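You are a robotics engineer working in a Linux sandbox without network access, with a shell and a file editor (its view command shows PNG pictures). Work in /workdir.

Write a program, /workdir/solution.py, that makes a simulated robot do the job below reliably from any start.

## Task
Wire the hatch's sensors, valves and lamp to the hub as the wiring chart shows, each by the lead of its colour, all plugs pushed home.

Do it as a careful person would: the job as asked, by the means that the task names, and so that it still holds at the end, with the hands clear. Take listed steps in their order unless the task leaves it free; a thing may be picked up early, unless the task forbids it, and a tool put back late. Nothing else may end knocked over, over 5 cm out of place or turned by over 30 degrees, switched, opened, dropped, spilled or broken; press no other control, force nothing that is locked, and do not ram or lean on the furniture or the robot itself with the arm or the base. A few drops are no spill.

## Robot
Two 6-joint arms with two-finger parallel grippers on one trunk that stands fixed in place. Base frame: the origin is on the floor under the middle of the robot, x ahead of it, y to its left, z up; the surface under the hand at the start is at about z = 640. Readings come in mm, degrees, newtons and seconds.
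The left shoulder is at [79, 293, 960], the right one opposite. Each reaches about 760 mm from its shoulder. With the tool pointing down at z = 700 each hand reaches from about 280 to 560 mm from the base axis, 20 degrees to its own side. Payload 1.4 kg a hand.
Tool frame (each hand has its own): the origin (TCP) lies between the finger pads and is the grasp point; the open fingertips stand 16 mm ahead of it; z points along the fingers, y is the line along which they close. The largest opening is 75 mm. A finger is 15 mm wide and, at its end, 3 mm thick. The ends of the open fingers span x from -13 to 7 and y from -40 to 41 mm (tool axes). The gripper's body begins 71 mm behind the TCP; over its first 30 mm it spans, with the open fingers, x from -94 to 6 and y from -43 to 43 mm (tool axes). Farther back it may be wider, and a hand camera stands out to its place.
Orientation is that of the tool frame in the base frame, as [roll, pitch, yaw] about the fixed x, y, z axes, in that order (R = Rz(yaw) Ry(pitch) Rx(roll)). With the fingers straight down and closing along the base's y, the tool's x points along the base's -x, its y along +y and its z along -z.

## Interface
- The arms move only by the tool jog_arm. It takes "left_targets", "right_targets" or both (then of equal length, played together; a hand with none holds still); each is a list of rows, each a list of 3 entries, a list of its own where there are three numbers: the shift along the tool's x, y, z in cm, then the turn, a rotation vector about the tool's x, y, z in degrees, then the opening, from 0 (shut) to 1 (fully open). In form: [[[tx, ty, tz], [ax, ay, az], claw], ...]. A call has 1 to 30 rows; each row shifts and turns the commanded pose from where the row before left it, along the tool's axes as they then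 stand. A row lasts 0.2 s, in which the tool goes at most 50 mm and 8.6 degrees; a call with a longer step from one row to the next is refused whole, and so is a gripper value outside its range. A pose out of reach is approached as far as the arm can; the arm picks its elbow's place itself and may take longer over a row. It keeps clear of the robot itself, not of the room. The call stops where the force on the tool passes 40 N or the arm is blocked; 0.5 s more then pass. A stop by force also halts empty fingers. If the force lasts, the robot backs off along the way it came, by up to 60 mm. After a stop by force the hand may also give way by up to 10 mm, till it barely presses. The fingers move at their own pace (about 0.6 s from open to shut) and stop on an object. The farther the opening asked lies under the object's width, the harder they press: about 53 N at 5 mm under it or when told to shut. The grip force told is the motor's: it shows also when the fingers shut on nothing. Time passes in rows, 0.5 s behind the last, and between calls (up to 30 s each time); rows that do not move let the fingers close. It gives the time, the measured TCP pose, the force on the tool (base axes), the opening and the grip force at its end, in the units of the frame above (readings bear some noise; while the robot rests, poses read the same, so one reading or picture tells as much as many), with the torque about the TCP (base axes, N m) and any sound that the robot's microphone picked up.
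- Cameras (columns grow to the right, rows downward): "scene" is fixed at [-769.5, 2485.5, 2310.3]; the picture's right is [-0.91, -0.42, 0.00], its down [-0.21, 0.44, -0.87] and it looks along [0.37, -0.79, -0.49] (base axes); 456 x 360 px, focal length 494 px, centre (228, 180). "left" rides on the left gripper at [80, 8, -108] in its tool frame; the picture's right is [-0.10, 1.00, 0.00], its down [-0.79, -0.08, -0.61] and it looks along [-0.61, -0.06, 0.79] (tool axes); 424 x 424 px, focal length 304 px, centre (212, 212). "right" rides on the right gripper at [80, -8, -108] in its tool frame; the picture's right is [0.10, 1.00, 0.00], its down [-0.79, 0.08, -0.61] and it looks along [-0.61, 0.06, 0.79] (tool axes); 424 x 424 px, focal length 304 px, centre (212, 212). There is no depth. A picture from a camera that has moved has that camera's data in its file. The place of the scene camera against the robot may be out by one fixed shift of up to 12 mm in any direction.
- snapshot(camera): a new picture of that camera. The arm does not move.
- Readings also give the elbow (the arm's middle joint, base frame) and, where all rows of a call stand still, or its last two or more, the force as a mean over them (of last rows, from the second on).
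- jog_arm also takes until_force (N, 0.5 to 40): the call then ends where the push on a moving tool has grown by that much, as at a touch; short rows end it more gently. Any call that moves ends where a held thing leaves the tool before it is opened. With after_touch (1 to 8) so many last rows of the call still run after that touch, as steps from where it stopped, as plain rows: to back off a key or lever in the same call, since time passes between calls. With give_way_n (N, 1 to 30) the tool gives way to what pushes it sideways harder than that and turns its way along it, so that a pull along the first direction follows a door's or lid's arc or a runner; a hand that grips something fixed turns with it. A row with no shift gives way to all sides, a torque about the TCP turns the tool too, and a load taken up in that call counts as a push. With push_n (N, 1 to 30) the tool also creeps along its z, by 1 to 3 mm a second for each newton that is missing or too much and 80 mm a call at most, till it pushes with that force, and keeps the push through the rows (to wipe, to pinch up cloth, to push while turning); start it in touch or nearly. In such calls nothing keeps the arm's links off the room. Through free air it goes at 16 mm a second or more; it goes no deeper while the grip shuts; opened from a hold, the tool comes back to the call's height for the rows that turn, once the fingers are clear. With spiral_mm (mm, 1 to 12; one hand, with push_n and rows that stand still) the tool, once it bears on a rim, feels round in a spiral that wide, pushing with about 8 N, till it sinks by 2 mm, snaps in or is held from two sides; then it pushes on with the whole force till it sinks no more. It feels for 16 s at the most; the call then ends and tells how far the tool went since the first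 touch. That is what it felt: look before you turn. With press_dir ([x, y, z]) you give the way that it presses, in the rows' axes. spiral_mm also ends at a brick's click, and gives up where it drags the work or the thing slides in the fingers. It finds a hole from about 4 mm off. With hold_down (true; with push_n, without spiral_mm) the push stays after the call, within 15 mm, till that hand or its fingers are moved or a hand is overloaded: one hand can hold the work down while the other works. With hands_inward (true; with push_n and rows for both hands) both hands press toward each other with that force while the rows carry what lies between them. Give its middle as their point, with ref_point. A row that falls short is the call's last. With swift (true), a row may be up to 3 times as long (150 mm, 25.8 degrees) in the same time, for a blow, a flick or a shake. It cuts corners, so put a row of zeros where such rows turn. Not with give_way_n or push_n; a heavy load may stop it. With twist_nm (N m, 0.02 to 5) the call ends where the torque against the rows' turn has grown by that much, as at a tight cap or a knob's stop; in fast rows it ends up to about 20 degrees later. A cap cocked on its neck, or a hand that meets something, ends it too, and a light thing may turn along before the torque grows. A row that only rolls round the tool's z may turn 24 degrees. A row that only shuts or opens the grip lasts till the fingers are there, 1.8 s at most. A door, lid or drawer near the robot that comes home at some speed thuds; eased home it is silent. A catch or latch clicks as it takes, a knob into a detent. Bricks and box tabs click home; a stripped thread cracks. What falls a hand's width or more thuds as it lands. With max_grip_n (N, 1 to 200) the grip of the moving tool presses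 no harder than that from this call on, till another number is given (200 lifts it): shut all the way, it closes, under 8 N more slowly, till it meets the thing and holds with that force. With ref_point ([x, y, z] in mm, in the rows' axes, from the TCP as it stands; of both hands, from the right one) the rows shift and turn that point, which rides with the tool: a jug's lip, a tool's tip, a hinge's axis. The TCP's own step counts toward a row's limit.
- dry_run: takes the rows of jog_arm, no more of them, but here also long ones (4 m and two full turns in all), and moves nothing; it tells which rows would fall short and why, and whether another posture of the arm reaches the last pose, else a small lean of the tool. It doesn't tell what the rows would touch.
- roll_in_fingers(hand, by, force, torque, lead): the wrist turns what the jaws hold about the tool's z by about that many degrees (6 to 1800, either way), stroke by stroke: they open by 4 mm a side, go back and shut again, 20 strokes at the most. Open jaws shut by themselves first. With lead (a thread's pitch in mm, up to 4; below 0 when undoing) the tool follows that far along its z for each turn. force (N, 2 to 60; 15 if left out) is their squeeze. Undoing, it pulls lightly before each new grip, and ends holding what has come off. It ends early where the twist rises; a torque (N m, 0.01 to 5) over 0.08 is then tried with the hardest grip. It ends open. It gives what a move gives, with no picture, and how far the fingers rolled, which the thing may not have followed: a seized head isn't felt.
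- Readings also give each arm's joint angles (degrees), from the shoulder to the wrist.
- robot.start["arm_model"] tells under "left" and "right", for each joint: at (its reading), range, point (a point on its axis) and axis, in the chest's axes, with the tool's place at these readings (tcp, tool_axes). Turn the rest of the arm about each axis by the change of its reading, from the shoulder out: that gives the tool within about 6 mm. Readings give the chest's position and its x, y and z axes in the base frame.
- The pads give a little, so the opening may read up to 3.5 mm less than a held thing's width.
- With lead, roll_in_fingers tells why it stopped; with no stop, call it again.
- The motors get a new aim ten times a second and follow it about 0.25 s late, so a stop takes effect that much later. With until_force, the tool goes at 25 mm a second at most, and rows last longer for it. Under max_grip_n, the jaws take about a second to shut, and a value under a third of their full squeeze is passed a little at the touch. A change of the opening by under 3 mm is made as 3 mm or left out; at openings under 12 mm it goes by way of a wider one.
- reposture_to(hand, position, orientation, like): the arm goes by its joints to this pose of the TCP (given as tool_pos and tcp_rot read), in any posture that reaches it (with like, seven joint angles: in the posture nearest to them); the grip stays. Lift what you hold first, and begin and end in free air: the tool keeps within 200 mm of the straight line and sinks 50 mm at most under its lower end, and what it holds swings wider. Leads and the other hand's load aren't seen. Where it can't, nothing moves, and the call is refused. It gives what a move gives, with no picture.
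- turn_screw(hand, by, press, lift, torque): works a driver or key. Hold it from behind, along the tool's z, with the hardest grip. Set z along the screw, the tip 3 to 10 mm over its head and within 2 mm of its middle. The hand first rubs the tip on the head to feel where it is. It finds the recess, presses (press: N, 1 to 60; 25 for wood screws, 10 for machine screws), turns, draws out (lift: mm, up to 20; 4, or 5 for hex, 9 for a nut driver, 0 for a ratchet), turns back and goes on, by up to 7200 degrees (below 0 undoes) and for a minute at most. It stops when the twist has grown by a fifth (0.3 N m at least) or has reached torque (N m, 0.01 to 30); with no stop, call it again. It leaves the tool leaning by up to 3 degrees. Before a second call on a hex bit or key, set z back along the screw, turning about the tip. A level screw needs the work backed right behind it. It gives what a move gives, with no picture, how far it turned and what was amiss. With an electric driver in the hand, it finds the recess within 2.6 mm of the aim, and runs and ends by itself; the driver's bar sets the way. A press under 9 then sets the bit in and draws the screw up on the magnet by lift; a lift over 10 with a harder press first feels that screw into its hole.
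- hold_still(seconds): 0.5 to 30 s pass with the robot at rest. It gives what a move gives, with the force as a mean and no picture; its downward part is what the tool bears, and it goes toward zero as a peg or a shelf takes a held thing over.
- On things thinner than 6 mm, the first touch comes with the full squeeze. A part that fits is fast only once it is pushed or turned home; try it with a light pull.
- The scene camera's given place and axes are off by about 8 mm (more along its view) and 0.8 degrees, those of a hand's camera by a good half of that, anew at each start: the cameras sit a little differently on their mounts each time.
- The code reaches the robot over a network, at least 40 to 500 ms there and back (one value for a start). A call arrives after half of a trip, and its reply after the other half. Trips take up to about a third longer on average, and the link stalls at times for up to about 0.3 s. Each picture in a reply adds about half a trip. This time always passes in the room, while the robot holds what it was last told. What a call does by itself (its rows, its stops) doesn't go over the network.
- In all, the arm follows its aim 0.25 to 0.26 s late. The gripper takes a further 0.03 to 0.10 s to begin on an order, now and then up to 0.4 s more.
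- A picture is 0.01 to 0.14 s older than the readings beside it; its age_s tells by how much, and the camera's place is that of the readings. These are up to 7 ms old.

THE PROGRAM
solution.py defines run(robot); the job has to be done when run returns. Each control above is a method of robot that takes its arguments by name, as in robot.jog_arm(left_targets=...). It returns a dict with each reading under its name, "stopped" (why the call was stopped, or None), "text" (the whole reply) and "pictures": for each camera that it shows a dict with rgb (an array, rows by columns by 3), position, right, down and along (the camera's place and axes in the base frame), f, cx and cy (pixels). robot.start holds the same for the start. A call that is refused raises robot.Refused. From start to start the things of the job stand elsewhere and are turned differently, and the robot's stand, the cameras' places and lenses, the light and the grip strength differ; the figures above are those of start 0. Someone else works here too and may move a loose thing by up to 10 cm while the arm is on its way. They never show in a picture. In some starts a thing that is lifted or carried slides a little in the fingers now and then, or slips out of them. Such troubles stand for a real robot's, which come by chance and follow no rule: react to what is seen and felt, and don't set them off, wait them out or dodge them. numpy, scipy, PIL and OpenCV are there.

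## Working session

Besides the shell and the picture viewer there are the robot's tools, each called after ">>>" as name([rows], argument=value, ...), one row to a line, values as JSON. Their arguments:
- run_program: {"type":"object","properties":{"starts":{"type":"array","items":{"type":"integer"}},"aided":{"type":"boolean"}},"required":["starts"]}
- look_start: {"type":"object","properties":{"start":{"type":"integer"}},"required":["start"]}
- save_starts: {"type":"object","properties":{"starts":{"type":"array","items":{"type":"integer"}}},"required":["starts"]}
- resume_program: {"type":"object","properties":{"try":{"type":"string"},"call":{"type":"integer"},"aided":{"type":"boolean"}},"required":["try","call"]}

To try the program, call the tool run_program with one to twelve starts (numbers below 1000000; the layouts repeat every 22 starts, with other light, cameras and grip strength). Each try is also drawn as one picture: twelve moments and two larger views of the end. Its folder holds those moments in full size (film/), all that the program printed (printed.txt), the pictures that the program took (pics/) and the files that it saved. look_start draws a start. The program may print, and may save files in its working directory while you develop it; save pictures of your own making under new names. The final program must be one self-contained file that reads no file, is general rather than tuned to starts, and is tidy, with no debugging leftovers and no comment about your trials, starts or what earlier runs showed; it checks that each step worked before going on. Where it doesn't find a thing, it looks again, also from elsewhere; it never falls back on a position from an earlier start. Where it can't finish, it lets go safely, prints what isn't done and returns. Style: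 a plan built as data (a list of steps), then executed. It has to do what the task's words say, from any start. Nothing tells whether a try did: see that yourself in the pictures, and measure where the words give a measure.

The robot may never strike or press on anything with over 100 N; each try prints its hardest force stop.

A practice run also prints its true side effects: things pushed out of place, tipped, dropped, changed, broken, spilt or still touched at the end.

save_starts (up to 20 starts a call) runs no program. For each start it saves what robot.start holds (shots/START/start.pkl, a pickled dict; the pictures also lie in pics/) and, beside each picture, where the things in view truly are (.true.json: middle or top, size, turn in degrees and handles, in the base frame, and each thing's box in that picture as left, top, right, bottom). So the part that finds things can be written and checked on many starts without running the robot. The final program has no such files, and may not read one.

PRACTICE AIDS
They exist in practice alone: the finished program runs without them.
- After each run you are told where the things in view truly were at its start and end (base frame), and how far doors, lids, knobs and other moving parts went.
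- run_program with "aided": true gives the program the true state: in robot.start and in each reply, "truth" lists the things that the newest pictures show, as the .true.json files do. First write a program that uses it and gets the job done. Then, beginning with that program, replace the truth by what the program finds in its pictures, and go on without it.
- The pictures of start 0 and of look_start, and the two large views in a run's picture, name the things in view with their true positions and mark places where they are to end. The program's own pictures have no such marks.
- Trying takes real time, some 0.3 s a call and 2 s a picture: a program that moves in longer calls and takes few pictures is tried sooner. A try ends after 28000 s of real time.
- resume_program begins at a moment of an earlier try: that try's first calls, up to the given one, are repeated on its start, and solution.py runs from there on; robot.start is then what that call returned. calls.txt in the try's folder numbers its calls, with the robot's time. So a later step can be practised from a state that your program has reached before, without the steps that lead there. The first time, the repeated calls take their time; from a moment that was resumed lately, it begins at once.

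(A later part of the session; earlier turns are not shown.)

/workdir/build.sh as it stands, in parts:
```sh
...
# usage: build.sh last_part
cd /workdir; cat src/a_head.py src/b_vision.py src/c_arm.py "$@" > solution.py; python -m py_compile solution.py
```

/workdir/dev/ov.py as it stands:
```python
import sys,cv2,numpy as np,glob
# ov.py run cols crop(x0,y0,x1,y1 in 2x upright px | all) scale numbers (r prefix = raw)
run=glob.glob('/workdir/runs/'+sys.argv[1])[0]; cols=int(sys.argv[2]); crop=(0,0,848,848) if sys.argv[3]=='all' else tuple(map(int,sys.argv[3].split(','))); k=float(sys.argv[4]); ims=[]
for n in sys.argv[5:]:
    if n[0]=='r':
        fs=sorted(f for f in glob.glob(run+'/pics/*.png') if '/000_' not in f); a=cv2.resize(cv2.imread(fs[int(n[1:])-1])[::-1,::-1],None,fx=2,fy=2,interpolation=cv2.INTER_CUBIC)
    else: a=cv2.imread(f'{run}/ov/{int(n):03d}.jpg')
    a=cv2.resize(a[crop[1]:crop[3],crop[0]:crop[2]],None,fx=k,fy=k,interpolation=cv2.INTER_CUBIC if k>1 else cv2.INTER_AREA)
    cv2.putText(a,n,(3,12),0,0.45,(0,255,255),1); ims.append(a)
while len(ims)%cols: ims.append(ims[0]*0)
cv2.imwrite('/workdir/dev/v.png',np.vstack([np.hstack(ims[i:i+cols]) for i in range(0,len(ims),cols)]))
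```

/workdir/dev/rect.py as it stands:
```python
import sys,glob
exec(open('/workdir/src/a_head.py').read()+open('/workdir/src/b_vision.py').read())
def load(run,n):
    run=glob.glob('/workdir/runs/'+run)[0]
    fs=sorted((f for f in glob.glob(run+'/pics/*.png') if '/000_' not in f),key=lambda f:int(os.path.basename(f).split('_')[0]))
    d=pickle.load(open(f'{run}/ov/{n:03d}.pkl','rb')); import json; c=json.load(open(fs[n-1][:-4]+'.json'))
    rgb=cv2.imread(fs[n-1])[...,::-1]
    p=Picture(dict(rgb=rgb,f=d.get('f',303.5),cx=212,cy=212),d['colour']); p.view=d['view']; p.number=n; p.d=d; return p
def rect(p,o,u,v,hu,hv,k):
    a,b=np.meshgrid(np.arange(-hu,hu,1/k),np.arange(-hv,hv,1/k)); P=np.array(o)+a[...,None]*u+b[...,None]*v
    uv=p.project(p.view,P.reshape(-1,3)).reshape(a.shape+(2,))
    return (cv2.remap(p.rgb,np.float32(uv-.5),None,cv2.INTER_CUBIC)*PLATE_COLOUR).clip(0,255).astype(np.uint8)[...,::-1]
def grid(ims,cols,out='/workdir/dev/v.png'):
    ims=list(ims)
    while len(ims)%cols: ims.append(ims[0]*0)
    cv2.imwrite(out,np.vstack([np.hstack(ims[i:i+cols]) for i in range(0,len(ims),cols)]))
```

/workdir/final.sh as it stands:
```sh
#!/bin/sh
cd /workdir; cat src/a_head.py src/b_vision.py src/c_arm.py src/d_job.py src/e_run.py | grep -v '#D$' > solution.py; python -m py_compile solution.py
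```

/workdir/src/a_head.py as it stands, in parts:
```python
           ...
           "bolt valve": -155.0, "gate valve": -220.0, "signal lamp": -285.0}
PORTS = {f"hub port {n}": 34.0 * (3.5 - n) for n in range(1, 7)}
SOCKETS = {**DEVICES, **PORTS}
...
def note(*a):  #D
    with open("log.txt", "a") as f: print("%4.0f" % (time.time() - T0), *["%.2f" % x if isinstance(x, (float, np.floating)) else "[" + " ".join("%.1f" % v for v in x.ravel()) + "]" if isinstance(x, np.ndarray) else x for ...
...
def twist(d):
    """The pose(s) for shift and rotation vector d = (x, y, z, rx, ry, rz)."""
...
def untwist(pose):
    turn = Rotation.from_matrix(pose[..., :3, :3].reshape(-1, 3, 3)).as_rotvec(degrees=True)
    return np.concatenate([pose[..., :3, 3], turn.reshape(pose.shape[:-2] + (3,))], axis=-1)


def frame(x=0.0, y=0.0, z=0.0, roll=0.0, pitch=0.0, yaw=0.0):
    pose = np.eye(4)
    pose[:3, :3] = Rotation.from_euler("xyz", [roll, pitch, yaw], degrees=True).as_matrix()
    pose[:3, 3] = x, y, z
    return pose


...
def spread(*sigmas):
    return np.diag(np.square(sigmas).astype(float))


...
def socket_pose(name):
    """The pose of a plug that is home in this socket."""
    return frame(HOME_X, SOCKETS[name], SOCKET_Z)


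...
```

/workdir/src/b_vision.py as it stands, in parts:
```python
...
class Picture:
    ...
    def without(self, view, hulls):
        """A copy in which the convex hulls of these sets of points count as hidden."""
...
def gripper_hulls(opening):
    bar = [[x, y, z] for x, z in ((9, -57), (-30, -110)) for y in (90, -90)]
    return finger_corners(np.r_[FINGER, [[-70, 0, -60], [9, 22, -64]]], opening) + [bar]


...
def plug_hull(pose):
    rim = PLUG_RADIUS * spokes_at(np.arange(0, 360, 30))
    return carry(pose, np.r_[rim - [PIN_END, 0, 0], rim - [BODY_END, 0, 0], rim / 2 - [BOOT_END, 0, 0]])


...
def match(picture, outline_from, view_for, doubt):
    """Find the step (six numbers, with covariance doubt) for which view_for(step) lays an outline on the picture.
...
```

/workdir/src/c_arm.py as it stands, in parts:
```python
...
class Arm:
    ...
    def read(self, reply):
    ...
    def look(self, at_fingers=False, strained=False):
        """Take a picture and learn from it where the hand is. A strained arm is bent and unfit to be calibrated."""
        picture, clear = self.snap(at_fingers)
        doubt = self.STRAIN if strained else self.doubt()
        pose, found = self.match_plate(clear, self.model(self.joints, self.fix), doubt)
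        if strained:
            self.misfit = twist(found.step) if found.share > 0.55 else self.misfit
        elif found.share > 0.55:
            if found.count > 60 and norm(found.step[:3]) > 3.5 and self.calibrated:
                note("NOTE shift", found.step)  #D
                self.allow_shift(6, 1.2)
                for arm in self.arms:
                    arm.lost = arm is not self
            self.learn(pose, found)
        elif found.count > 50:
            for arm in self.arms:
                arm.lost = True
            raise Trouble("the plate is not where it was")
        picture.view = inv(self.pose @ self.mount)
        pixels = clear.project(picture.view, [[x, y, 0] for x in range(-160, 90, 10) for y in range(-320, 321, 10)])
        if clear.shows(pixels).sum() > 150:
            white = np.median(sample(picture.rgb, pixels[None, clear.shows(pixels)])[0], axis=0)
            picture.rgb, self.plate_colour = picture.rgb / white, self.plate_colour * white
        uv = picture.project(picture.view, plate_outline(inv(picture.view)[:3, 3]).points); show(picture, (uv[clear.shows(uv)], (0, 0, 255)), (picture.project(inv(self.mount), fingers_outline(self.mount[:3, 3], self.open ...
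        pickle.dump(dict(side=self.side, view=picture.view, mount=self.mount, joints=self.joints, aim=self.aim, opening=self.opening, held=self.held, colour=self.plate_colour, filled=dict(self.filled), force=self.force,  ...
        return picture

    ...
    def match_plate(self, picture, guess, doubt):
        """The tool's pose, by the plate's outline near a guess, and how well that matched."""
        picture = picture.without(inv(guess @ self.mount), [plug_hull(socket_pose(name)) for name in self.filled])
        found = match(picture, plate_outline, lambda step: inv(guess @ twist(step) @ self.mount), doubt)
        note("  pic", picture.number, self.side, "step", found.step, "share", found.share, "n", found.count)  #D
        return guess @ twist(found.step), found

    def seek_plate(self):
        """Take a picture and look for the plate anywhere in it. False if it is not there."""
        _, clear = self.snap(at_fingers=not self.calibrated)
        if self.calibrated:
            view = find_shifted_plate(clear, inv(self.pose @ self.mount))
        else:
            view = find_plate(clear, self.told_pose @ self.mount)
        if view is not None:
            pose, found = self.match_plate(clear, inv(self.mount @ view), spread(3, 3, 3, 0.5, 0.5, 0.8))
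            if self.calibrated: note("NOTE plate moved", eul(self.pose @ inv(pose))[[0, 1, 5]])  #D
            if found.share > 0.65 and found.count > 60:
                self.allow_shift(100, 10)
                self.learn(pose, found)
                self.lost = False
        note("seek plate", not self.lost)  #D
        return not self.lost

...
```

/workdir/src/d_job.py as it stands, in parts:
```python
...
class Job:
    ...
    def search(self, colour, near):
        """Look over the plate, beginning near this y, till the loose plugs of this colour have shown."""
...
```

>>> run_program(starts=[21,57,38,39,44,48,9,36], aided=true)

```text
start 21: the program ran to its end; ended at 723 s after 456 calls; force stops 0; side effects: none; picture: runs/018_start21/film.png
truly, at the start (base frame, mm): yellow lead middle [332.0, 56.0, 650.0]; yellow plug middle [332.0, 302.0, 654.0], turned -179.0 degrees; yellow plug middle [332.0, -191.0, 654.0], turned -177.0 degrees; green lead middle [224.0, 125.0, 650.0]; green plug middle [224.0, -122.0, 654.0], turned -179.0 degrees; orange lead middle [404.0, 56.0, 650.0]; orange plug middle [404.0, 302.0, 654.0], turned -179.0 degrees; orange plug middle [404.0, -191.0, 654.0], turned -177.0 degrees; blue lead middle [296.0, 125.0, 650.0]; blue plug middle [295.0, 372.0, 654.0], turned -176.0 degrees; blue plug middle [296.0, -121.0, 654.0], turned -178.0 degrees; purple lead middle [368.0, 126.0, 650.0]; purple plug middle [368.0, 372.0, 654.0], turned -179.0 degrees; purple plug middle [368.0, -121.0, 654.0], turned -177.0 degrees; red lead middle [260.0, 55.0, 650.0]; red plug middle [259.0, 302.0, 654.0], turned 0.0 degrees
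truly, at the end (base frame, mm): yellow lead middle [350.0, 232.0, 661.0]; yellow plug middle [459.0, 141.0, 682.0], turned -89.0 degrees; green lead middle [339.0, 194.0, 665.0]; green plug middle [459.0, 73.0, 682.0], turned -91.0 degrees; orange lead middle [339.0, 180.0, 663.0]; orange plug middle [458.0, 175.0, 682.0], turned -92.0 degrees; blue lead middle [330.0, -31.0, 661.0]; blue plug middle [459.0, 6.0, 682.0], turned -89.0 degrees; blue plug middle [459.0, -65.0, 682.0], turned 104.0 degrees; purple lead middle [346.0, 11.0, 660.0]; purple plug middle [459.0, 108.0, 682.0], turned -89.0 degrees; purple plug middle [459.0, -129.0, 682.0], turned -123.0 degrees; red lead middle [340.0, -78.0, 664.0]; red plug middle [459.0, 40.0, 682.0], turned 87.0 degrees; red plug middle [459.0, -194.0, 681.0], turned 94.0 degrees; hatch wiring plate middle [369.0, 90.0, 686.0], turned -90.0 degrees
All leads are plugged in as the chart shows.

start 57: the program ran to its end; ended at 870 s after 480 calls; force stops 0; side effects: none; picture: runs/018_start57/film.png
truly, at the start (base frame, mm): yellow lead middle [319.0, -14.0, 650.0]; yellow plug middle [325.0, 233.0, 654.0], turned 179.0 degrees; yellow plug middle [312.0, -261.0, 654.0], turned -179.0 degrees; green lead middle [213.0, 59.0, 650.0]; green plug middle [219.0, 305.0, 654.0], turned 179.0 degrees; orange lead middle [391.0, -16.0, 650.0]; orange plug middle [397.0, 231.0, 654.0], turned 179.0 degrees; orange plug middle [384.0, -263.0, 654.0], turned -179.0 degrees; blue lead middle [285.0, 57.0, 650.0]; blue plug middle [291.0, 304.0, 654.0], turned -178.0 degrees; blue plug middle [278.0, -190.0, 654.0], turned -179.0 degrees; purple lead middle [357.0, 55.0, 650.0]; purple plug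 middle [363.0, 302.0, 654.0], turned 179.0 degrees; purple plug middle [350.0, -192.0, 654.0], turned -179.0 degrees; red lead middle [247.0, -12.0, 650.0]; red plug middle [253.0, 234.0, 654.0], turned -2.0 degrees
truly, at the end (base frame, mm): yellow lead middle [341.0, 162.0, 661.0]; yellow plug middle [454.0, 302.0, 682.0], turned -72.0 degrees; yellow plug middle [448.0, 68.0, 682.0], turned -91.0 degrees; green lead middle [329.0, 124.0, 666.0]; green plug middle [452.0, 237.0, 682.0], turned -91.0 degrees; green plug middle [446.0, 0.0, 683.0], turned -86.0 degrees; orange lead middle [328.0, 112.0, 663.0]; orange plug middle [451.0, 173.0, 682.0], turned 83.0 degrees; orange plug middle [449.0, 102.0, 682.0], turned -93.0 degrees; blue lead middle [315.0, -102.0, 661.0]; blue plug middle [444.0, -67.0, 682.0], turned -90.0 degrees; blue plug middle [443.0, -138.0, 682.0], turned -128.0 degrees; purple lead middle [333.0, -57.0, 660.0]; purple plug middle [447.0, 35.0, 682.0], turned -90.0 degrees; purple plug middle [441.0, -202.0, 682.0], turned 95.0 degrees; red lead middle [323.0, -149.0, 664.0]
All leads are plugged in as the chart shows.

start 38: the program ran to its end; ended at 797 s after 505 calls; force stops 0; side effects: none; picture: runs/018_start38/film.png
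truly, at the start (base frame, mm): yellow lead middle [330.0, -94.0, 650.0]; yellow plug middle [347.0, 152.0, 654.0], turned 176.0 degrees; yellow plug middle [312.0, -341.0, 654.0], turned 179.0 degrees; green lead middle [227.0, -17.0, 650.0]; green plug middle [245.0, 229.0, 654.0], turned 177.0 degrees; orange lead middle [402.0, -100.0, 650.0]; orange plug middle [419.0, 146.0, 654.0], turned 176.0 degrees; orange plug middle [383.0, -346.0, 654.0], turned 179.0 degrees; blue lead middle [299.0, -22.0, 650.0]; blue plug middle [316.0, 224.0, 654.0], turned 180.0 degrees; blue plug middle [281.0, -268.0, 654.0], turned 178.0 degrees; purple lead middle [371.0, -27.0, 650.0]; purple plug middle [388.0, 219.0, 654.0], turned 176.0 degrees; purple plug middle [353.0, -273.0, 654.0], turned 179.0 degrees; red lead middle [258.0, -89.0, 650.0]; red plug middle [275.0, 157.0, 654.0], turned -5.0 degrees
truly, at the end (base frame, mm): yellow lead middle [359.0, 82.0, 661.0]; yellow plug middle [479.0, 215.0, 682.0], turned 79.0 degrees; yellow plug middle [462.0, -18.0, 682.0], turned -93.0 degrees; green lead middle [346.0, 38.0, 665.0]; green plug middle [474.0, 151.0, 681.0], turned -89.0 degrees; orange lead middle [342.0, 40.0, 662.0]; orange plug middle [470.0, 86.0, 682.0], turned -79.0 degrees; orange plug middle [465.0, 16.0, 682.0], turned -95.0 degrees; blue lead middle [321.0, -181.0, 661.0]; blue plug middle [452.0, -153.0, 682.0], turned -92.0 degrees; blue plug middle [447.0, -224.0, 682.0], turned -98.0 degrees; purple lead middle [342.0, -137.0, 660.0]; purple plug middle [443.0, -288.0, 682.0], turned 104.0 degrees; red lead middle [327.0, -230.0, 664.0]; red plug middle [455.0, -120.0, 682.0], turned 88.0 degrees; red plug middle [438.0, -353.0,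 682.0], turned 88.0 degrees
All leads are plugged in as the chart shows.

start 39: the program ran to its end; ended at 1061 s after 656 calls; force stops 0; side effects: none; picture: runs/018_start39/film.png
truly, at the start (base frame, mm): yellow lead middle [313.0, 51.0, 650.0]; yellow plug middle [315.0, 298.0, 654.0], turned 180.0 degrees; yellow plug middle [309.0, -195.0, 654.0], turned -178.0 degrees; green lead middle [205.0, 123.0, 650.0]; orange lead middle [385.0, 50.0, 650.0]; orange plug middle [387.0, 297.0, 654.0], turned 180.0 degrees; orange plug middle [381.0, -196.0, 654.0], turned -178.0 degrees; blue lead middle [278.0, 122.0, 650.0]; blue plug middle [280.0, 368.0, 654.0], turned -177.0 degrees; blue plug middle [274.0, -125.0, 654.0], turned -179.0 degrees; purple lead middle [349.0, 121.0, 650.0]; purple plug middle [352.0, 367.0, 654.0], turned 180.0 degrees; purple plug middle [346.0, -126.0, 654.0], turned -178.0 degrees; red lead middle [241.0, 52.0, 650.0]; red plug middle [243.0, 299.0, 654.0], turned -1.0 degrees; red plug middle [237.0, -195.0, 654.0], turned 180.0 degrees
truly, at the end (base frame, mm): yellow lead middle [331.0, 229.0, 661.0]; yellow plug middle [440.0, 135.0, 682.0], turned -89.0 degrees; green lead middle [322.0, 188.0, 665.0]; green plug middle [439.0, 67.0, 683.0], turned 83.0 degrees; orange lead middle [321.0, 175.0, 663.0]; orange plug middle [440.0, 169.0, 682.0], turned -92.0 degrees; blue lead middle [309.0, -44.0, 664.0]; blue plug middle [438.0, 0.0, 682.0], turned 87.0 degrees; blue plug middle [437.0, -71.0, 682.0], turned 92.0 degrees; purple lead middle [326.0, 8.0, 660.0]; purple plug middle [440.0, 102.0, 682.0], turned -89.0 degrees; purple plug middle [436.0, -135.0, 682.0], turned -119.0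 degrees; red lead middle [318.0, -81.0, 662.0]; red plug middle [439.0, 33.0, 682.0], turned -90.0 degrees; red plug middle [436.0, -200.0, 682.0], turned 92.0 degrees; hatch wiring plate middle [350.0, 86.0, 686.0], turned -91.0 degrees
All leads are plugged in as the chart shows.

start 44: the program ran to its end; ended at 756 s after 496 calls; force stops 0; side effects: none; picture: runs/018_start44/film.png
truly, at the start (base frame, mm): yellow lead middle [384.0, -71.0, 650.0]; yellow plug middle [385.0, 176.0, 654.0], turned -180.0 degrees; yellow plug middle [383.0, -318.0, 654.0], turned -177.0 degrees; green lead middle [277.0, 0.0, 650.0]; green plug middle [277.0, 246.0, 654.0], turned -179.0 degrees; green plug middle [275.0, -247.0, 654.0], turned -179.0 degrees; orange lead middle [456.0, -71.0, 650.0]; orange plug middle [457.0, 176.0, 654.0], turned -180.0 degrees; orange plug middle [455.0, -318.0, 654.0], turned -177.0 degrees; blue lead middle [349.0, -1.0, 650.0]; blue plug middle [349.0, 246.0, 654.0], turned -176.0 degrees; blue plug middle [347.0, -247.0, 654.0], turned -178.0 degrees; purple lead middle [421.0, -1.0, 650.0]; purple plug middle [421.0, 246.0, 654.0], turned -180.0 degrees; purple plug middle [419.0, -248.0, 654.0], turned -177.0 degrees; red lead middle [313.0, -71.0, 650.0]
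truly, at the end (base frame, mm): yellow lead middle [402.0, 108.0, 661.0]; yellow plug middle [512.0, 249.0, 682.0], turned 89.0 degrees; yellow plug middle [511.0, 15.0, 682.0], turned 90.0 degrees; green lead middle [392.0, 67.0, 665.0]; green plug middle [512.0, 184.0, 682.0], turned 68.0 degrees; green plug middle [511.0, -53.0, 682.0], turned -91.0 degrees; orange lead middle [391.0, 53.0, 664.0]; orange plug middle [511.0, 119.0, 682.0], turned -79.0 degrees; orange plug middle [511.0, 49.0, 682.0], turned -91.0 degrees; blue lead middle [382.0, -150.0, 661.0]; blue plug middle [511.0, -121.0, 682.0], turned -89.0 degrees; blue plug middle [510.0, -191.0, 682.0], turned 164.0 degrees; purple lead middle [398.0, -114.0, 661.0]; purple plug middle [511.0, -19.0, 682.0], turned -89.0 degrees; purple plug middle [510.0, -256.0, 682.0], turned -100.0 degrees; red lead middle [391.0, -205.0, 664.0]
All leads are plugged in as the chart shows.

start 48: the program ran to its end; ended at 774 s after 510 calls; force stops 0; side effects: none; picture: runs/018_start48/film.png
truly, at the start (base frame, mm): yellow lead middle [333.0, -161.0, 650.0]; yellow plug middle [346.0, 85.0, 654.0], turned 177.0 degrees; yellow plug middle [319.0, -407.0, 654.0], turned 180.0 degrees; green lead middle [229.0, -85.0, 650.0]; green plug middle [242.0, 161.0, 654.0], turned 178.0 degrees; orange lead middle [405.0, -165.0, 650.0]; orange plug middle [418.0, 81.0, 654.0], turned 177.0 degrees; orange plug middle [391.0, -411.0, 654.0], turned 180.0 degrees; blue lead middle [301.0, -89.0, 650.0]; blue plug middle [314.0, 157.0, 654.0], turned -179.0 degrees; purple lead middle [373.0, -93.0, 650.0]; purple plug middle [386.0, 153.0, 654.0], turned 177.0 degrees; purple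 plug middle [359.0, -339.0, 654.0], turned 180.0 degrees; red lead middle [261.0, -157.0, 650.0]; red plug middle [274.0, 89.0, 654.0], turned -4.0 degrees; hatch wiring plate middle [372.0, -128.0, 686.0], turned -93.0 degrees
truly, at the end (base frame, mm): yellow lead middle [358.0, 18.0, 661.0]; yellow plug middle [477.0, 151.0, 682.0], turned -90.0 degrees; yellow plug middle [464.0, -82.0, 682.0], turned -92.0 degrees; green lead middle [348.0, -21.0, 664.0]; green plug middle [473.0, 87.0, 682.0], turned -17.0 degrees; green plug middle [460.0, -150.0, 682.0], turned -93.0 degrees; orange lead middle [340.0, -18.0, 663.0]; orange plug middle [469.0, 22.0, 682.0], turned -92.0 degrees; orange plug middle [466.0, -48.0, 682.0], turned -94.0 degrees; blue lead middle [326.0, -254.0, 663.0]; blue plug middle [456.0, -218.0, 682.0], turned 82.0 degrees; blue plug middle [453.0, -288.0, 682.0], turned 89.0 degrees; purple lead middle [347.0, -203.0, 661.0]; purple plug middle [462.0, -116.0, 682.0], turned 84.0 degrees; red lead middle [333.0, -286.0, 661.0]; red plug middle [458.0, -184.0, 681.0], turned -89.0 degrees
All leads are plugged in as the chart shows.

start 9: the program ran to its end; ended at 753 s after 464 calls; force stops 0; side effects: none; picture: runs/018_start9/film.png
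truly, at the start (base frame, mm): yellow lead middle [399.0, 81.0, 650.0]; yellow plug middle [383.0, 327.0, 654.0], turned -176.0 degrees; yellow plug middle [414.0, -166.0, 654.0], turned -174.0 degrees; green lead middle [287.0, 144.0, 650.0]; green plug middle [302.0, -103.0, 654.0], turned -175.0 degrees; orange lead middle [471.0, 85.0, 650.0]; orange plug middle [455.0, 331.0, 654.0], turned -176.0 degrees; orange plug middle [486.0, -161.0, 654.0], turned -174.0 degrees; blue lead middle [359.0, 148.0, 650.0]; blue plug middle [343.0, 394.0, 654.0], turned -173.0 degrees; blue plug middle [374.0, -98.0, 654.0], turned -174.0 degrees; purple lead middle [431.0, 153.0, 650.0]; purple plug middle [415.0, 399.0, 654.0], turned -176.0 degrees; purple plug middle [446.0, -94.0, 654.0], turned -174.0 degrees; red lead middle [327.0, 76.0, 650.0]; red plug middle [311.0, 322.0, 654.0], turned 3.0 degrees
truly, at the end (base frame, mm): yellow lead middle [405.0, 259.0, 661.0]; yellow plug middle [520.0, 174.0, 682.0], turned -85.0 degrees; green lead middle [398.0, 218.0, 665.0]; green plug middle [524.0, 106.0, 682.0], turned -112.0 degrees; orange lead middle [394.0, 213.0, 662.0]; orange plug middle [518.0, 208.0, 682.0], turned -88.0 degrees; blue lead middle [402.0, -5.0, 662.0]; blue plug middle [528.0, 38.0, 682.0], turned 90.0 degrees; blue plug middle [533.0, -32.0, 681.0], turned 98.0 degrees; purple lead middle [415.0, 38.0, 661.0]; purple plug middle [522.0, 140.0, 682.0], turned -85.0 degrees; purple plug middle [537.0, -96.0, 682.0], turned -89.0 degrees; red lead middle [413.0, -52.0, 665.0]; red plug middle [526.0, 72.0, 682.0], turned -85.0 degrees; red plug middle [541.0, -161.0, 682.0], turned -88.0 degrees; hatch wiring plate middle [434.0, 118.0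, 686.0], turned -86.0 degrees
All leads are plugged in as the chart shows.

start 36: the program ran to its end; ended at 1105 s after 581 calls; force stops 0; side effects: none; picture: runs/018_start36/film.png
truly, at the start (base frame, mm): yellow lead middle [332.0, -173.0, 650.0]; yellow plug middle [350.0, 73.0, 654.0], turned 176.0 degrees; yellow plug middle [313.0, -419.0, 654.0], turned 178.0 degrees; green lead middle [229.0, -95.0, 650.0]; green plug middle [247.0, 151.0, 654.0], turned 177.0 degrees; orange lead middle [403.0, -178.0, 650.0]; orange plug middle [421.0, 68.0, 654.0], turned 176.0 degrees; orange plug middle [384.0, -424.0, 654.0], turned 178.0 degrees; blue lead middle [301.0, -100.0, 650.0]; blue plug middle [319.0, 146.0, 654.0], turned 179.0 degrees; blue plug middle [282.0, -346.0, 654.0], turned 178.0 degrees; purple lead middle [373.0, -106.0, 650.0]; purple plug middle [391.0, 140.0, 654.0], turned 176.0 degrees; purple plug middle [354.0, -352.0, 654.0], turned 178.0 degrees; red lead middle [260.0, -167.0, 650.0]; red plug middle [278.0, 79.0, 654.0], turned -5.0 degrees
truly, at the end (base frame, mm): yellow lead middle [360.0, 4.0, 662.0]; yellow plug middle [482.0, 137.0, 682.0], turned -92.0 degrees; yellow plug middle [464.0, -97.0, 682.0], turned -93.0 degrees; green lead middle [348.0, -35.0, 665.0]; green plug middle [477.0, 72.0, 682.0], turned 51.0 degrees; green plug middle [459.0, -164.0, 681.0], turned -98.0 degrees; orange lead middle [346.0, -47.0, 663.0]; orange plug middle [472.0, 7.0, 682.0], turned 60.0 degrees; orange plug middle [467.0, -63.0, 682.0], turned -95.0 degrees; blue lead middle [322.0, -259.0, 663.0]; blue plug middle [454.0, -232.0, 681.0], turned -91.0 degrees; blue plug middle [448.0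, -302.0, 682.0], turned -119.0 degrees; purple lead middle [344.0, -214.0, 660.0]; purple plug middle [461.0, -130.0, 682.0], turned -93.0 degrees; purple plug middle [444.0, -367.0, 682.0], turned -130.0 degrees; red lead middle [329.0, -308.0, 662.0]
All leads are plugged in as the chart shows.
```

```bash
cd /workdir && for r in runs/018*; do dev/ev.sh $(basename $r) | sed -E 's/ E\([^)]*\)(( [0-9-]+\/-?[0-9]+){1,3}\* S-?[0-9.]+)( S-?[0-9.]+)*$/ ok/' | awk '/RELAY/{p=1} /==|<|E\(/||p{print} / ok$/{p=0}' | grep -v CHART | sed -E 's/^([0-9]+) /\1 /; s/<clutter \[([0-9.]+)\]>/c\1/; s/<aside \[([^]]*)\] [0-9.]+>/a(\1)/; s/\.0//g; s/left/L/; s/right/R/' | cut -c1-200; done
```

```text
== 018_start21
173 orange P1 L (35,-306,6|-90) t0 <shift [5.3 2.1 3.4 -0.1 0.8 0.1]>
553 yellow P2 L (-36,-301,6|-87) t0 <plate moved [0.4 1.3 -0]> <seek plate True>
846 blue P6 L (-66,250,6|78) t0 <SLID [-0.7 0.3 -3.9]> ok
1050 red P5 R (-112,137,6|93) t0 c63.8 a(0 14)
== 018_start36
125 orange gate sensor R (36,235,6|90) t0 <shift [4.2 -0.3 1.9 0.1 1 -0.1]> ok
426 purple P3 R (0,306,6|89) t0 <plate moved [1.5 -0.3 0.1]> <seek plate True>
1401 RELAY red P5 L (-112,132,6|89) t0 False (-28,129,6|75) c60.3 a(0 14)
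1508 red P5 R (-27,127,6|73) t0 E(-4.4,0.4,1.6) 17/2 19/3 27/11 26/8 29/8 <SLID [-2.6 1.9 4.8]> ok
== 018_start38
103 orange gate sensor R (35,236,6|90) t0 <shift [5.2 -3.9 2.9 0 0.7 -0.1]> ok
274 purple gate valve R (-2,-236,6|-90) t10 E(-6.7,0.5,-0.5) 13/1 13/-2* S1 <plate moved [0.7 -1 0]> <seek plate True>
1097 RELAY red P5 L (-116,135,6|90) t0 False (-82,109,6|75) c60.1 a(-15 -32)
1177 red P5 L (-16,1,6|46) t0 ok
1271 green rack sensor L (-144,306,6|90) t-15 E(-9.6,-0.1,-0.3) <SLID [2.3 -1.1 -5.1]> ok
== 018_start39
186 orange P1 L (35,-306,6|-90) t0 <shift [4.4 0.5 1.7 -0 0.6 0.1]>
466 purple P3 L (21,123,6|46) t0 E(-9.6,0.8,-1.2) ok
593 yellow door sensor L (-33,233,6|79) t0 E(-6.9,-0.3,-0.2) 15/3 14/-3* S0.5 <plate moved [0.6 0.5 -0.1]> <seek plate True>
889 blue bolt valve L (-70,-234,6|-89) t0 <SLID [-0.3 0.1 -3.3]> E(-9.8,0.1,-1.9) E(-9.2,0.9,-2.8) ok
1244 red signal lamp R (-107,-304,6|-90) t25 E(-8.6,-0.1,-0) E(-8.7,-0.5,-0.4) E(-9.7,-0.7,-0.4) <SLID [0.8 1.1 -6.7]> E(-9.3,-0.8,0.6) <TROUBLE the red plug does not go into signal lamp>
1644 RELAY red P5 L (-110,133,6|92) t0 False (1,123,6|50) c57.3 a(0 14)
1754 red P5 L (-6,123,6|53) t0 ok
2129 green P4 L (-64,-172,11|-74) t0 E(-4.6,-0.1,1.4) 15/1 21/8 23/8 21/2* S1.5 S0.5 S0.5 S0.5 S0.5 S0.5 S0.5 S1 S1 S1 S0.5 S1 S1
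== 018_start44
1083 RELAY red P5 L (-109,236,6|90) t0 False (-100,29,6|75) dry
1095 RELAY red P5 L (-115,137,6|93) t0 False (-100,29,6|75) c34.7 a(-15 14)
1162 red P5 R (-117,90,6|75) t0 c4.8 ok
== 018_start48
87 orange gate sensor R (35,168,6|90) t0 <shift [2.4 -0 7.2 -0.3 1.6 0.5]> <TROUBLE the plate is not where it was> <plate moved [-1.8 -56.8 -0.1]> <seek plate True> <plate moved [0.6 -0.3 0.1]> <seek 
343 orange P1 R (43,-199,6|-43) t0 c1.6 ok
433 purple gate valve R (-0,-236,6|-90) t0 <SLID [0.3 0.9 -3.4]> ok
547 purple P3 R (-1,217,6|78) t0 c1.2 ok
640 yellow door sensor L (-36,236,6|90) t-25 <SLID [3.2 -0.5 -3.1]> <SLID [5.7 -1.8 -6.4]> ok
1015 blue P6 R (-62,246,6|76) t0 <SLID [-0.5 -0.5 -4.3]> ok
1169 red P5 R (-110,148,6|92) t0 c71.5 a(18 0)
1209 red P5 R (-114,153,6|93) t0 c89.8 a(18 0)
1250 red P5 R (-114,156,6|96) t0 c108.3 a(-15 -22)
1306 red P5 R (-83,145,6|92) t0 c112.9 <SLID [0.8 -2.7 -4.2]> ok
== 018_start57
197 orange P1 R (36,-279,6|-79) t0 <shift [0 -2.3 3.2 0.3 0.3 -0.5]> ok
291 purple gate valve R (-2,-236,6|-90) t15 <shift [2.3 -2.8 -1.3 0.1 -0 0.2]> E(-6.9,0.5,-0.1) 12/-2 18/2* S1 <plate moved [0.5 0.3 0.1]> <seek plate True>
1167 RELAY red P5 L (-105,143,6|89) t0 False (-17,3,6|50) c59.2 a(0 14)
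1217 RELAY red P5 L (-121,141,6|98) t0 False (-17,3,6|50) c5.7
1271 red P5 L (-13,1,6|44) t0 ok
1379 green rack sensor L (-144,306,6|90) t0 E(-9.2,-0.5,-0.6) ok
== 018_start9
198 orange P1 L (36,-280,6|-80) t10 <shift [2.5 4.5 1.9 -0.2 0.4 -0]> <shift [2 -2.6 -1.3 0.1 0.1 0.2]> E(-8,-0.1,-0.1) 15/1 19/2* S0 <plate moved [2.7 -0.2 -0]> <seek plate True>
1144 red P5 L (-118,140,6|93) t-15 c47.4 a(18 0)
1174 red P5 L (-114,152,6|90) t-15 c7.3 ok
```

```bash
cd /workdir && grep -c RELAY runs/018*/log.txt | tr '\n' ' '; grep -E "pic|seek|fix|CHART" runs/018_start48/log.txt | head -22 | cut -c1-190; python3 dev/ov.py 018_start48 3 all 0.55 8 9 10 11 12 13
```

```text
runs/018_start21/log.txt:4 runs/018_start36/log.txt:9 runs/018_start38/log.txt:8 runs/018_start39/log.txt:13 runs/018_start44/log.txt:8 runs/018_start48/log.txt:4 runs/018_start57/log.txt:7 runs/018_start9/log.txt:7    3   pic 1 left step [-0.1 -0.0 0.0 -0.0 0.0 0.0] share 0.95 n 273
   3 seek plate True
   5   pic 2 left step [-0.0 0.0 -0.0 -0.0 0.0 -0.0] share 0.95 n 273
  12   pic 3 left step [-2.0 -1.4 -2.7 0.5 -0.2 -0.2] share 1.00 n 93
  19   pic 4 left step [-1.7 -0.1 -0.3 -0.0 -0.0 -0.2] share 1.00 n 18
  27   pic 5 left step [-3.1 0.3 -0.5 -0.3 0.5 0.2] share 0.97 n 299
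  35   pic 6 left step [-0.4 -0.8 -0.7 0.1 0.4 0.0] share 0.96 n 82
  37 fix [-0.0 -0.3 0.0 2.9 -0.3 0.2 -0.1 -1.0 -1.1 -0.7 32.7 131.4 -6.4 0.3 -0.3 2.6 -0.3 0.5 0.9 0.1 0.0 -0.0]
  47   pic 7 right step [0.2 0.4 -0.7 0.1 0.0 0.0] share 0.76 n 343
  47 seek plate True
  49   pic 8 right step [0.5 0.3 -0.1 0.1 -0.1 0.0] share 0.77 n 343
  56   pic 9 right step [-1.7 6.7 -4.4 -0.6 0.3 -0.5] share 0.56 n 119
  63   pic 10 right step [1.8 0.3 -0.2 0.0 0.1 0.5] share 0.52 n 25
  71   pic 11 right step [-3.3 4.3 -4.0 0.4 0.6 0.3] share 0.67 n 264
  76   pic 12 right step [-0.3 2.9 0.3 -0.2 0.2 -0.1] share 0.59 n 95
  77 fix [0.0 -1.1 0.5 1.2 1.2 -3.3 0.4 -2.3 -1.0 -0.6 28.9 65.5 -7.0 0.6 0.0 3.4 0.4 0.5 0.5 0.0 0.4 -0.2]
  86   pic 13 right step [0.0 0.0 0.0 0.0 0.0 0.0] share 0.00 n 0
  86 CHART 13 136542215364
  94   pic 14 right step [2.4 -0.0 7.2 -0.3 1.6 0.5] share 0.66 n 109
  99   pic 15 right step [-0.0 -0.2 -0.9 -0.1 0.6 0.2] share 0.68 n 92
 102   pic 16 right step [0.7 -0.0 -0.8 -0.0 0.4 0.2] share 0.70 n 61
 126   pic 17 right step [4.0 -3.5 -4.9 0.7 -1.0 -0.7] share 0.43 n 151
```

View /workdir/dev/v.png

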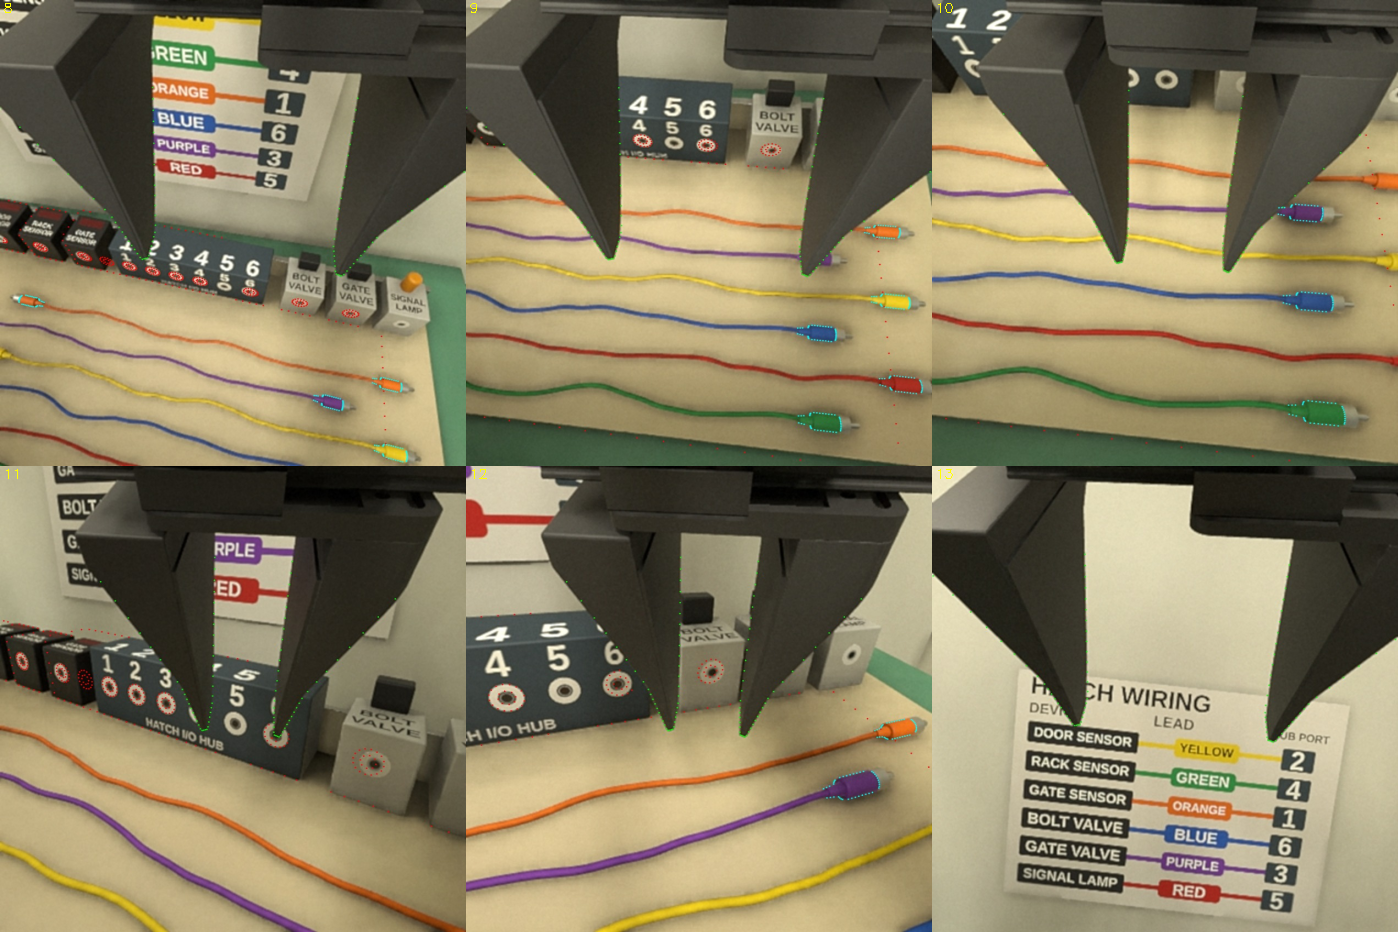

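```bash
cd /workdir && python3 - <<'EOF'
import glob,re,numpy as np
A=[];S=[]
for f in sorted(glob.glob('runs/01[1-8]*/log.txt')):
    L=[(int(a),float(b),int(c)) for a,b,c in re.findall(r'pic (\d+) \w+ step \[.*?\] share (\S+) n (\d+)',open(f).read())]
    s=[x[1] for x in L if x[0]<=12 and x[2]>60]; S.append((min(s) if s else 1,f.split('/')[1]))
    if not re.search('01[56]|48',f): A+=[x for x in L if x[0]>13]
A=np.array(A); print(sorted(S)[:14])
for lo,hi in((50,80),(80,120),(120,200),(200,999)):
    m=(A[:,2]>lo)&(A[:,2]<=hi); print(lo,hi,m.sum(),np.percentile(A[m,1],[0,0.5,2,10,50]))
EOF
cat > dev/t6.py <<'EOF'
exec(open('/workdir/dev/rect.py').read())
for run,ns in (('018_start48',(8,9,11,12,14,15,16)),('018_start44',(2,3,5,6,8,9,11,12,14,18,20,30,40,50,60,70,80,90,100,110))):
  for n in ns:
    if not os.path.exists(f'/workdir/runs/{run}/ov/{n:03d}.pkl'): continue
    p=load(run,n); d=p.d
    c=p.without(inv(d['mount']),gripper_hulls(d['opening'])+([] if d['held'] is None else [plug_hull(d['held'])])); o=[]; t=time.time()
    for y in (0,-68,-34,34,68):
        v=p.view@frame(y=y); q=c.without(v,[plug_hull(socket_pose(s)) for s in d['filled']])
        f=match(q,plate_outline,lambda s:inv(d['mount'])@inv(twist(s))@d['mount']@v,spread(3,3,3,.5,.5,.8)); o.append('%.2f/%d'%(f.share,f.count))
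    print(run[-2:],n,*o,'%.1f'%(time.time()-t))
EOF
python3 dev/t6.py
```

```text
[(0.56, '018_start48'), (0.62, '015_start48'), (0.63, '016_start48'), (0.71, '012_start35'), (0.73, '014_start57'), (0.73, '015_start57'), (0.73, '018_start57'), (0.75, '016_start57'), (0.76, '015_start44'), (0.77, '016_start44'), (0.79, '011_start13'), (0.79, '018_start44'), (0.82, '011_start0'), (0.83, '012_start22')]
50 80 1122 [0.23   0.3221 0.4    0.791  0.91  ]
80 120 1747 [0.1  0.13 0.2  0.71 0.93]
120 200 867 [0.17   0.1833 0.85   0.91   0.96  ]
200 999 17 [0.93 0.93 0.93 0.93 0.94]
48 8 0.76/343 0.92/397 0.50/371 0.50/327 0.65/296 0.4
48 9 0.63/123 0.97/140 0.55/139 0.44/122 0.60/115 0.4
48 11 0.67/265 0.88/274 0.52/294 0.54/296 0.56/255 0.4
48 12 0.58/95 0.88/153 0.71/105 0.56/52 0.69/93 0.4
48 14 0.65/110 0.92/103 0.40/130 0.29/140 0.51/136 0.4
48 15 0.70/91 0.92/85 0.44/102 0.28/103 0.54/115 0.4
48 16 0.72/61 0.89/62 0.47/68 0.29/68 0.59/70 0.4
44 2 0.97/291 0.72/290 0.48/289 0.46/277 0.63/284 0.4
44 3 0.97/116 0.66/71 0.35/107 0.29/136 0.71/126 0.3
44 5 0.95/293 0.78/237 0.69/252 0.60/301 0.67/331 0.4
44 6 0.99/87 0.87/69 0.32/74 0.26/109 0.79/85 0.3
44 8 0.96/268 0.68/308 0.56/310 0.57/251 0.77/211 0.4
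44 9 0.96/97 0.45/126 0.28/125 0.21/107 0.68/108 0.4
44 11 0.87/257 0.65/277 0.50/255 0.56/265 0.74/234 0.4
44 12 0.79/77 0.30/135 0.28/74 0.12/64 0.43/79 0.4
44 14 0.00/0 0.38/13 0.00/0 0.00/0 0.00/0 0.1
44 18 0.96/141 0.62/112 0.51/128 0.59/155 0.86/146 0.4
44 20 0.94/126 0.57/107 0.42/139 0.53/159 0.70/141 0.3
44 30 0.95/121 0.71/115 0.74/132 0.75/134 0.70/149 0.3
44 40 1.00/46 0.00/16 0.12/25 0.09/57 0.32/84 0.3
44 50 0.93/84 0.40/42 0.24/58 0.17/99 0.51/99 0.3
44 60 0.98/54 0.60/80 0.36/83 0.52/66 0.55/47 0.3
44 70 1.00/17 0.82/11 0.77/13 0.41/17 0.26/19 0.3
44 80 0.97/74 0.56/104 0.52/114 0.38/87 0.57/67 0.4
44 90 1.00/114 0.50/133 0.62/134 0.67/105 0.57/82 0.4
44 100 0.71/38 0.26/53 0.19/53 0.26/31 0.41/44 0.4
44 110 0.00/0 0.00/0 1.00/6 1.00/6 1.00/6 0.3
```

```bash
cd /workdir && python3 - <<'EOF'
def sub(path, old, new):
    s = open(path).read(); assert s.count(old) == 1, (path, old, s.count(old)); open(path, "w").write(s.replace(old, new))
H, V, A, J = "src/a_head.py", "src/b_vision.py", "src/c_arm.py", "src/d_job.py"
sub(H, '''PORTS = {f"hub port {n}": 34.0 * (3.5 - n) for n in range(1, 7)}''', '''PORT_PITCH = 34.0
PORTS = {f"hub port {n}": PORT_PITCH * (3.5 - n) for n in range(1, 7)}''')
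sub(A, "        elif found.share > 0.55:\n", "        elif found.share > 0.55 and not self.mistook_sockets(clear, pose, found):\n")
sub(A, '''    def seek_plate(self):''', '''    def match_along_row(self, picture, guess):
        """The best match near a guess or some ports beside it, from where the row of sockets looks much the same."""
        matches = [self.match_plate(picture, frame(y=ports * PORT_PITCH) @ guess, spread(3, 3, 3, 0.5, 0.5, 0.8))
                   for ports in range(-4, 5)]
        return max(matches, key=lambda pair: pair[1].share * (pair[1].count > 50))

    def mistook_sockets(self, picture, pose, found):
        if found.count < 60 or found.share > 0.85:
            return False
        other_pose, other = self.match_along_row(picture, pose)
        note("NOTE along row", found.share, other.share, (other_pose - pose)[:3, 3])  #D
        return other.share > found.share + 0.12 and norm((other_pose - pose)[:3, 3]) > PORT_PITCH / 2

    def seek_plate(self):''')
sub(A, "self.match_plate(clear, inv(self.mount @ view), spread(3, 3, 3, 0.5, 0.5, 0.8))", "self.match_along_row(clear, inv(self.mount @ view))")
sub(A, '''        note("  pic", picture.number, self.side, "step", found.step, "share", found.share, "n", found.count)  #D
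        return guess''', '''        return guess''')
sub(A, '''        if strained:
            self.misfit''', '''        note("  pic", picture.number, self.side, "step", found.step, "share", found.share, "n", found.count)  #D
        if strained:
            self.misfit''')
sub(A, '''            if found.share > 0.65 and found.count > 60:''', '''            note("  pic", clear.number, self.side, "step", untwist(self.mount @ view @ pose), "share", found.share, "n", found.count)  #D
            if found.share > 0.65 and found.count > 60:''')
EOF
./build.sh src/d_job.py src/e_run.py; ls shots/4 shots/4/pics
```

```text
shots/4:
pics
start.pkl

shots/4/pics:
000_left.json
000_left.png
000_left.true.json
000_right.json
000_right.png
000_right.true.json
000_scene.json
000_scene.png
000_scene.true.json
```

>>> save_starts(starts=[48,57,35,1001,1002,1003,1004,1005,1006,1007,1008,1009,1010,1011,1012,1013,1014,1015,1016,1017])

```text
shots/48: start.pkl, pics/000_scene.true.json, pics/000_right.true.json, pics/000_left.true.json
shots/57: start.pkl, pics/000_scene.true.json, pics/000_right.true.json, pics/000_left.true.json
shots/35: start.pkl, pics/000_scene.true.json, pics/000_right.true.json, pics/000_left.true.json
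shots/1001: start.pkl, pics/000_scene.true.json, pics/000_right.true.json, pics/000_left.true.json
shots/1002: start.pkl, pics/000_scene.true.json, pics/000_right.true.json, pics/000_left.true.json
shots/1003: start.pkl, pics/000_scene.true.json, pics/000_right.true.json, pics/000_left.true.json
shots/1004: start.pkl, pics/000_scene.true.json, pics/000_right.true.json, pics/000_left.true.json
shots/1005: start.pkl, pics/000_scene.true.json, pics/000_right.true.json, pics/000_left.true.json
shots/1006: start.pkl, pics/000_scene.true.json, pics/000_right.true.json, pics/000_left.true.json
shots/1007: start.pkl, pics/000_scene.true.json, pics/000_right.true.json, pics/000_left.true.json
shots/1008: start.pkl, pics/000_scene.true.json, pics/000_right.true.json, pics/000_left.true.json
shots/1009: start.pkl, pics/000_scene.true.json, pics/000_right.true.json, pics/000_left.true.json
shots/1010: start.pkl, pics/000_scene.true.json, pics/000_right.true.json, pics/000_left.true.json
shots/1011: start.pkl, pics/000_scene.true.json, pics/000_right.true.json, pics/000_left.true.json
shots/1012: start.pkl, pics/000_scene.true.json, pics/000_right.true.json, pics/000_left.true.json
shots/1013: start.pkl, pics/000_scene.true.json, pics/000_right.true.json, pics/000_left.true.json
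shots/1014: start.pkl, pics/000_scene.true.json, pics/000_right.true.json, pics/000_left.true.json
shots/1015: start.pkl, pics/000_scene.true.json, pics/000_right.true.json, pics/000_left.true.json
shots/1016: start.pkl, pics/000_scene.true.json, pics/000_right.true.json, pics/000_left.true.json
shots/1017: start.pkl, pics/000_scene.true.json, pics/000_right.true.json, pics/000_left.true.json
```

>>> save_starts(starts=[1018,1019,1020,1021,1022,1023,1024,1025,1026,1027,1028,1029,1030,1031,1032,1033,1034,1035,1036,1037])

```text
shots/1018: start.pkl, pics/000_scene.true.json, pics/000_right.true.json, pics/000_left.true.json
shots/1019: start.pkl, pics/000_scene.true.json, pics/000_right.true.json, pics/000_left.true.json
shots/1020: start.pkl, pics/000_scene.true.json, pics/000_right.true.json, pics/000_left.true.json
shots/1021: start.pkl, pics/000_scene.true.json, pics/000_right.true.json, pics/000_left.true.json
shots/1022: start.pkl, pics/000_scene.true.json, pics/000_right.true.json, pics/000_left.true.json
shots/1023: start.pkl, pics/000_scene.true.json, pics/000_right.true.json, pics/000_left.true.json
shots/1024: start.pkl, pics/000_scene.true.json, pics/000_right.true.json, pics/000_left.true.json
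shots/1025: start.pkl, pics/000_scene.true.json, pics/000_right.true.json, pics/000_left.true.json
shots/1026: start.pkl, pics/000_scene.true.json, pics/000_right.true.json, pics/000_left.true.json
shots/1027: start.pkl, pics/000_scene.true.json, pics/000_right.true.json, pics/000_left.true.json
shots/1028: start.pkl, pics/000_scene.true.json, pics/000_right.true.json, pics/000_left.true.json
shots/1029: start.pkl, pics/000_scene.true.json, pics/000_right.true.json, pics/000_left.true.json
shots/1030: start.pkl, pics/000_scene.true.json, pics/000_right.true.json, pics/000_left.true.json
shots/1031: start.pkl, pics/000_scene.true.json, pics/000_right.true.json, pics/000_left.true.json
shots/1032: start.pkl, pics/000_scene.true.json, pics/000_right.true.json, pics/000_left.true.json
shots/1033: start.pkl, pics/000_scene.true.json, pics/000_right.true.json, pics/000_left.true.json
shots/1034: start.pkl, pics/000_scene.true.json, pics/000_right.true.json, pics/000_left.true.json
shots/1035: start.pkl, pics/000_scene.true.json, pics/000_right.true.json, pics/000_left.true.json
shots/1036: start.pkl, pics/000_scene.true.json, pics/000_right.true.json, pics/000_left.true.json
shots/1037: start.pkl, pics/000_scene.true.json, pics/000_right.true.json, pics/000_left.true.json
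```

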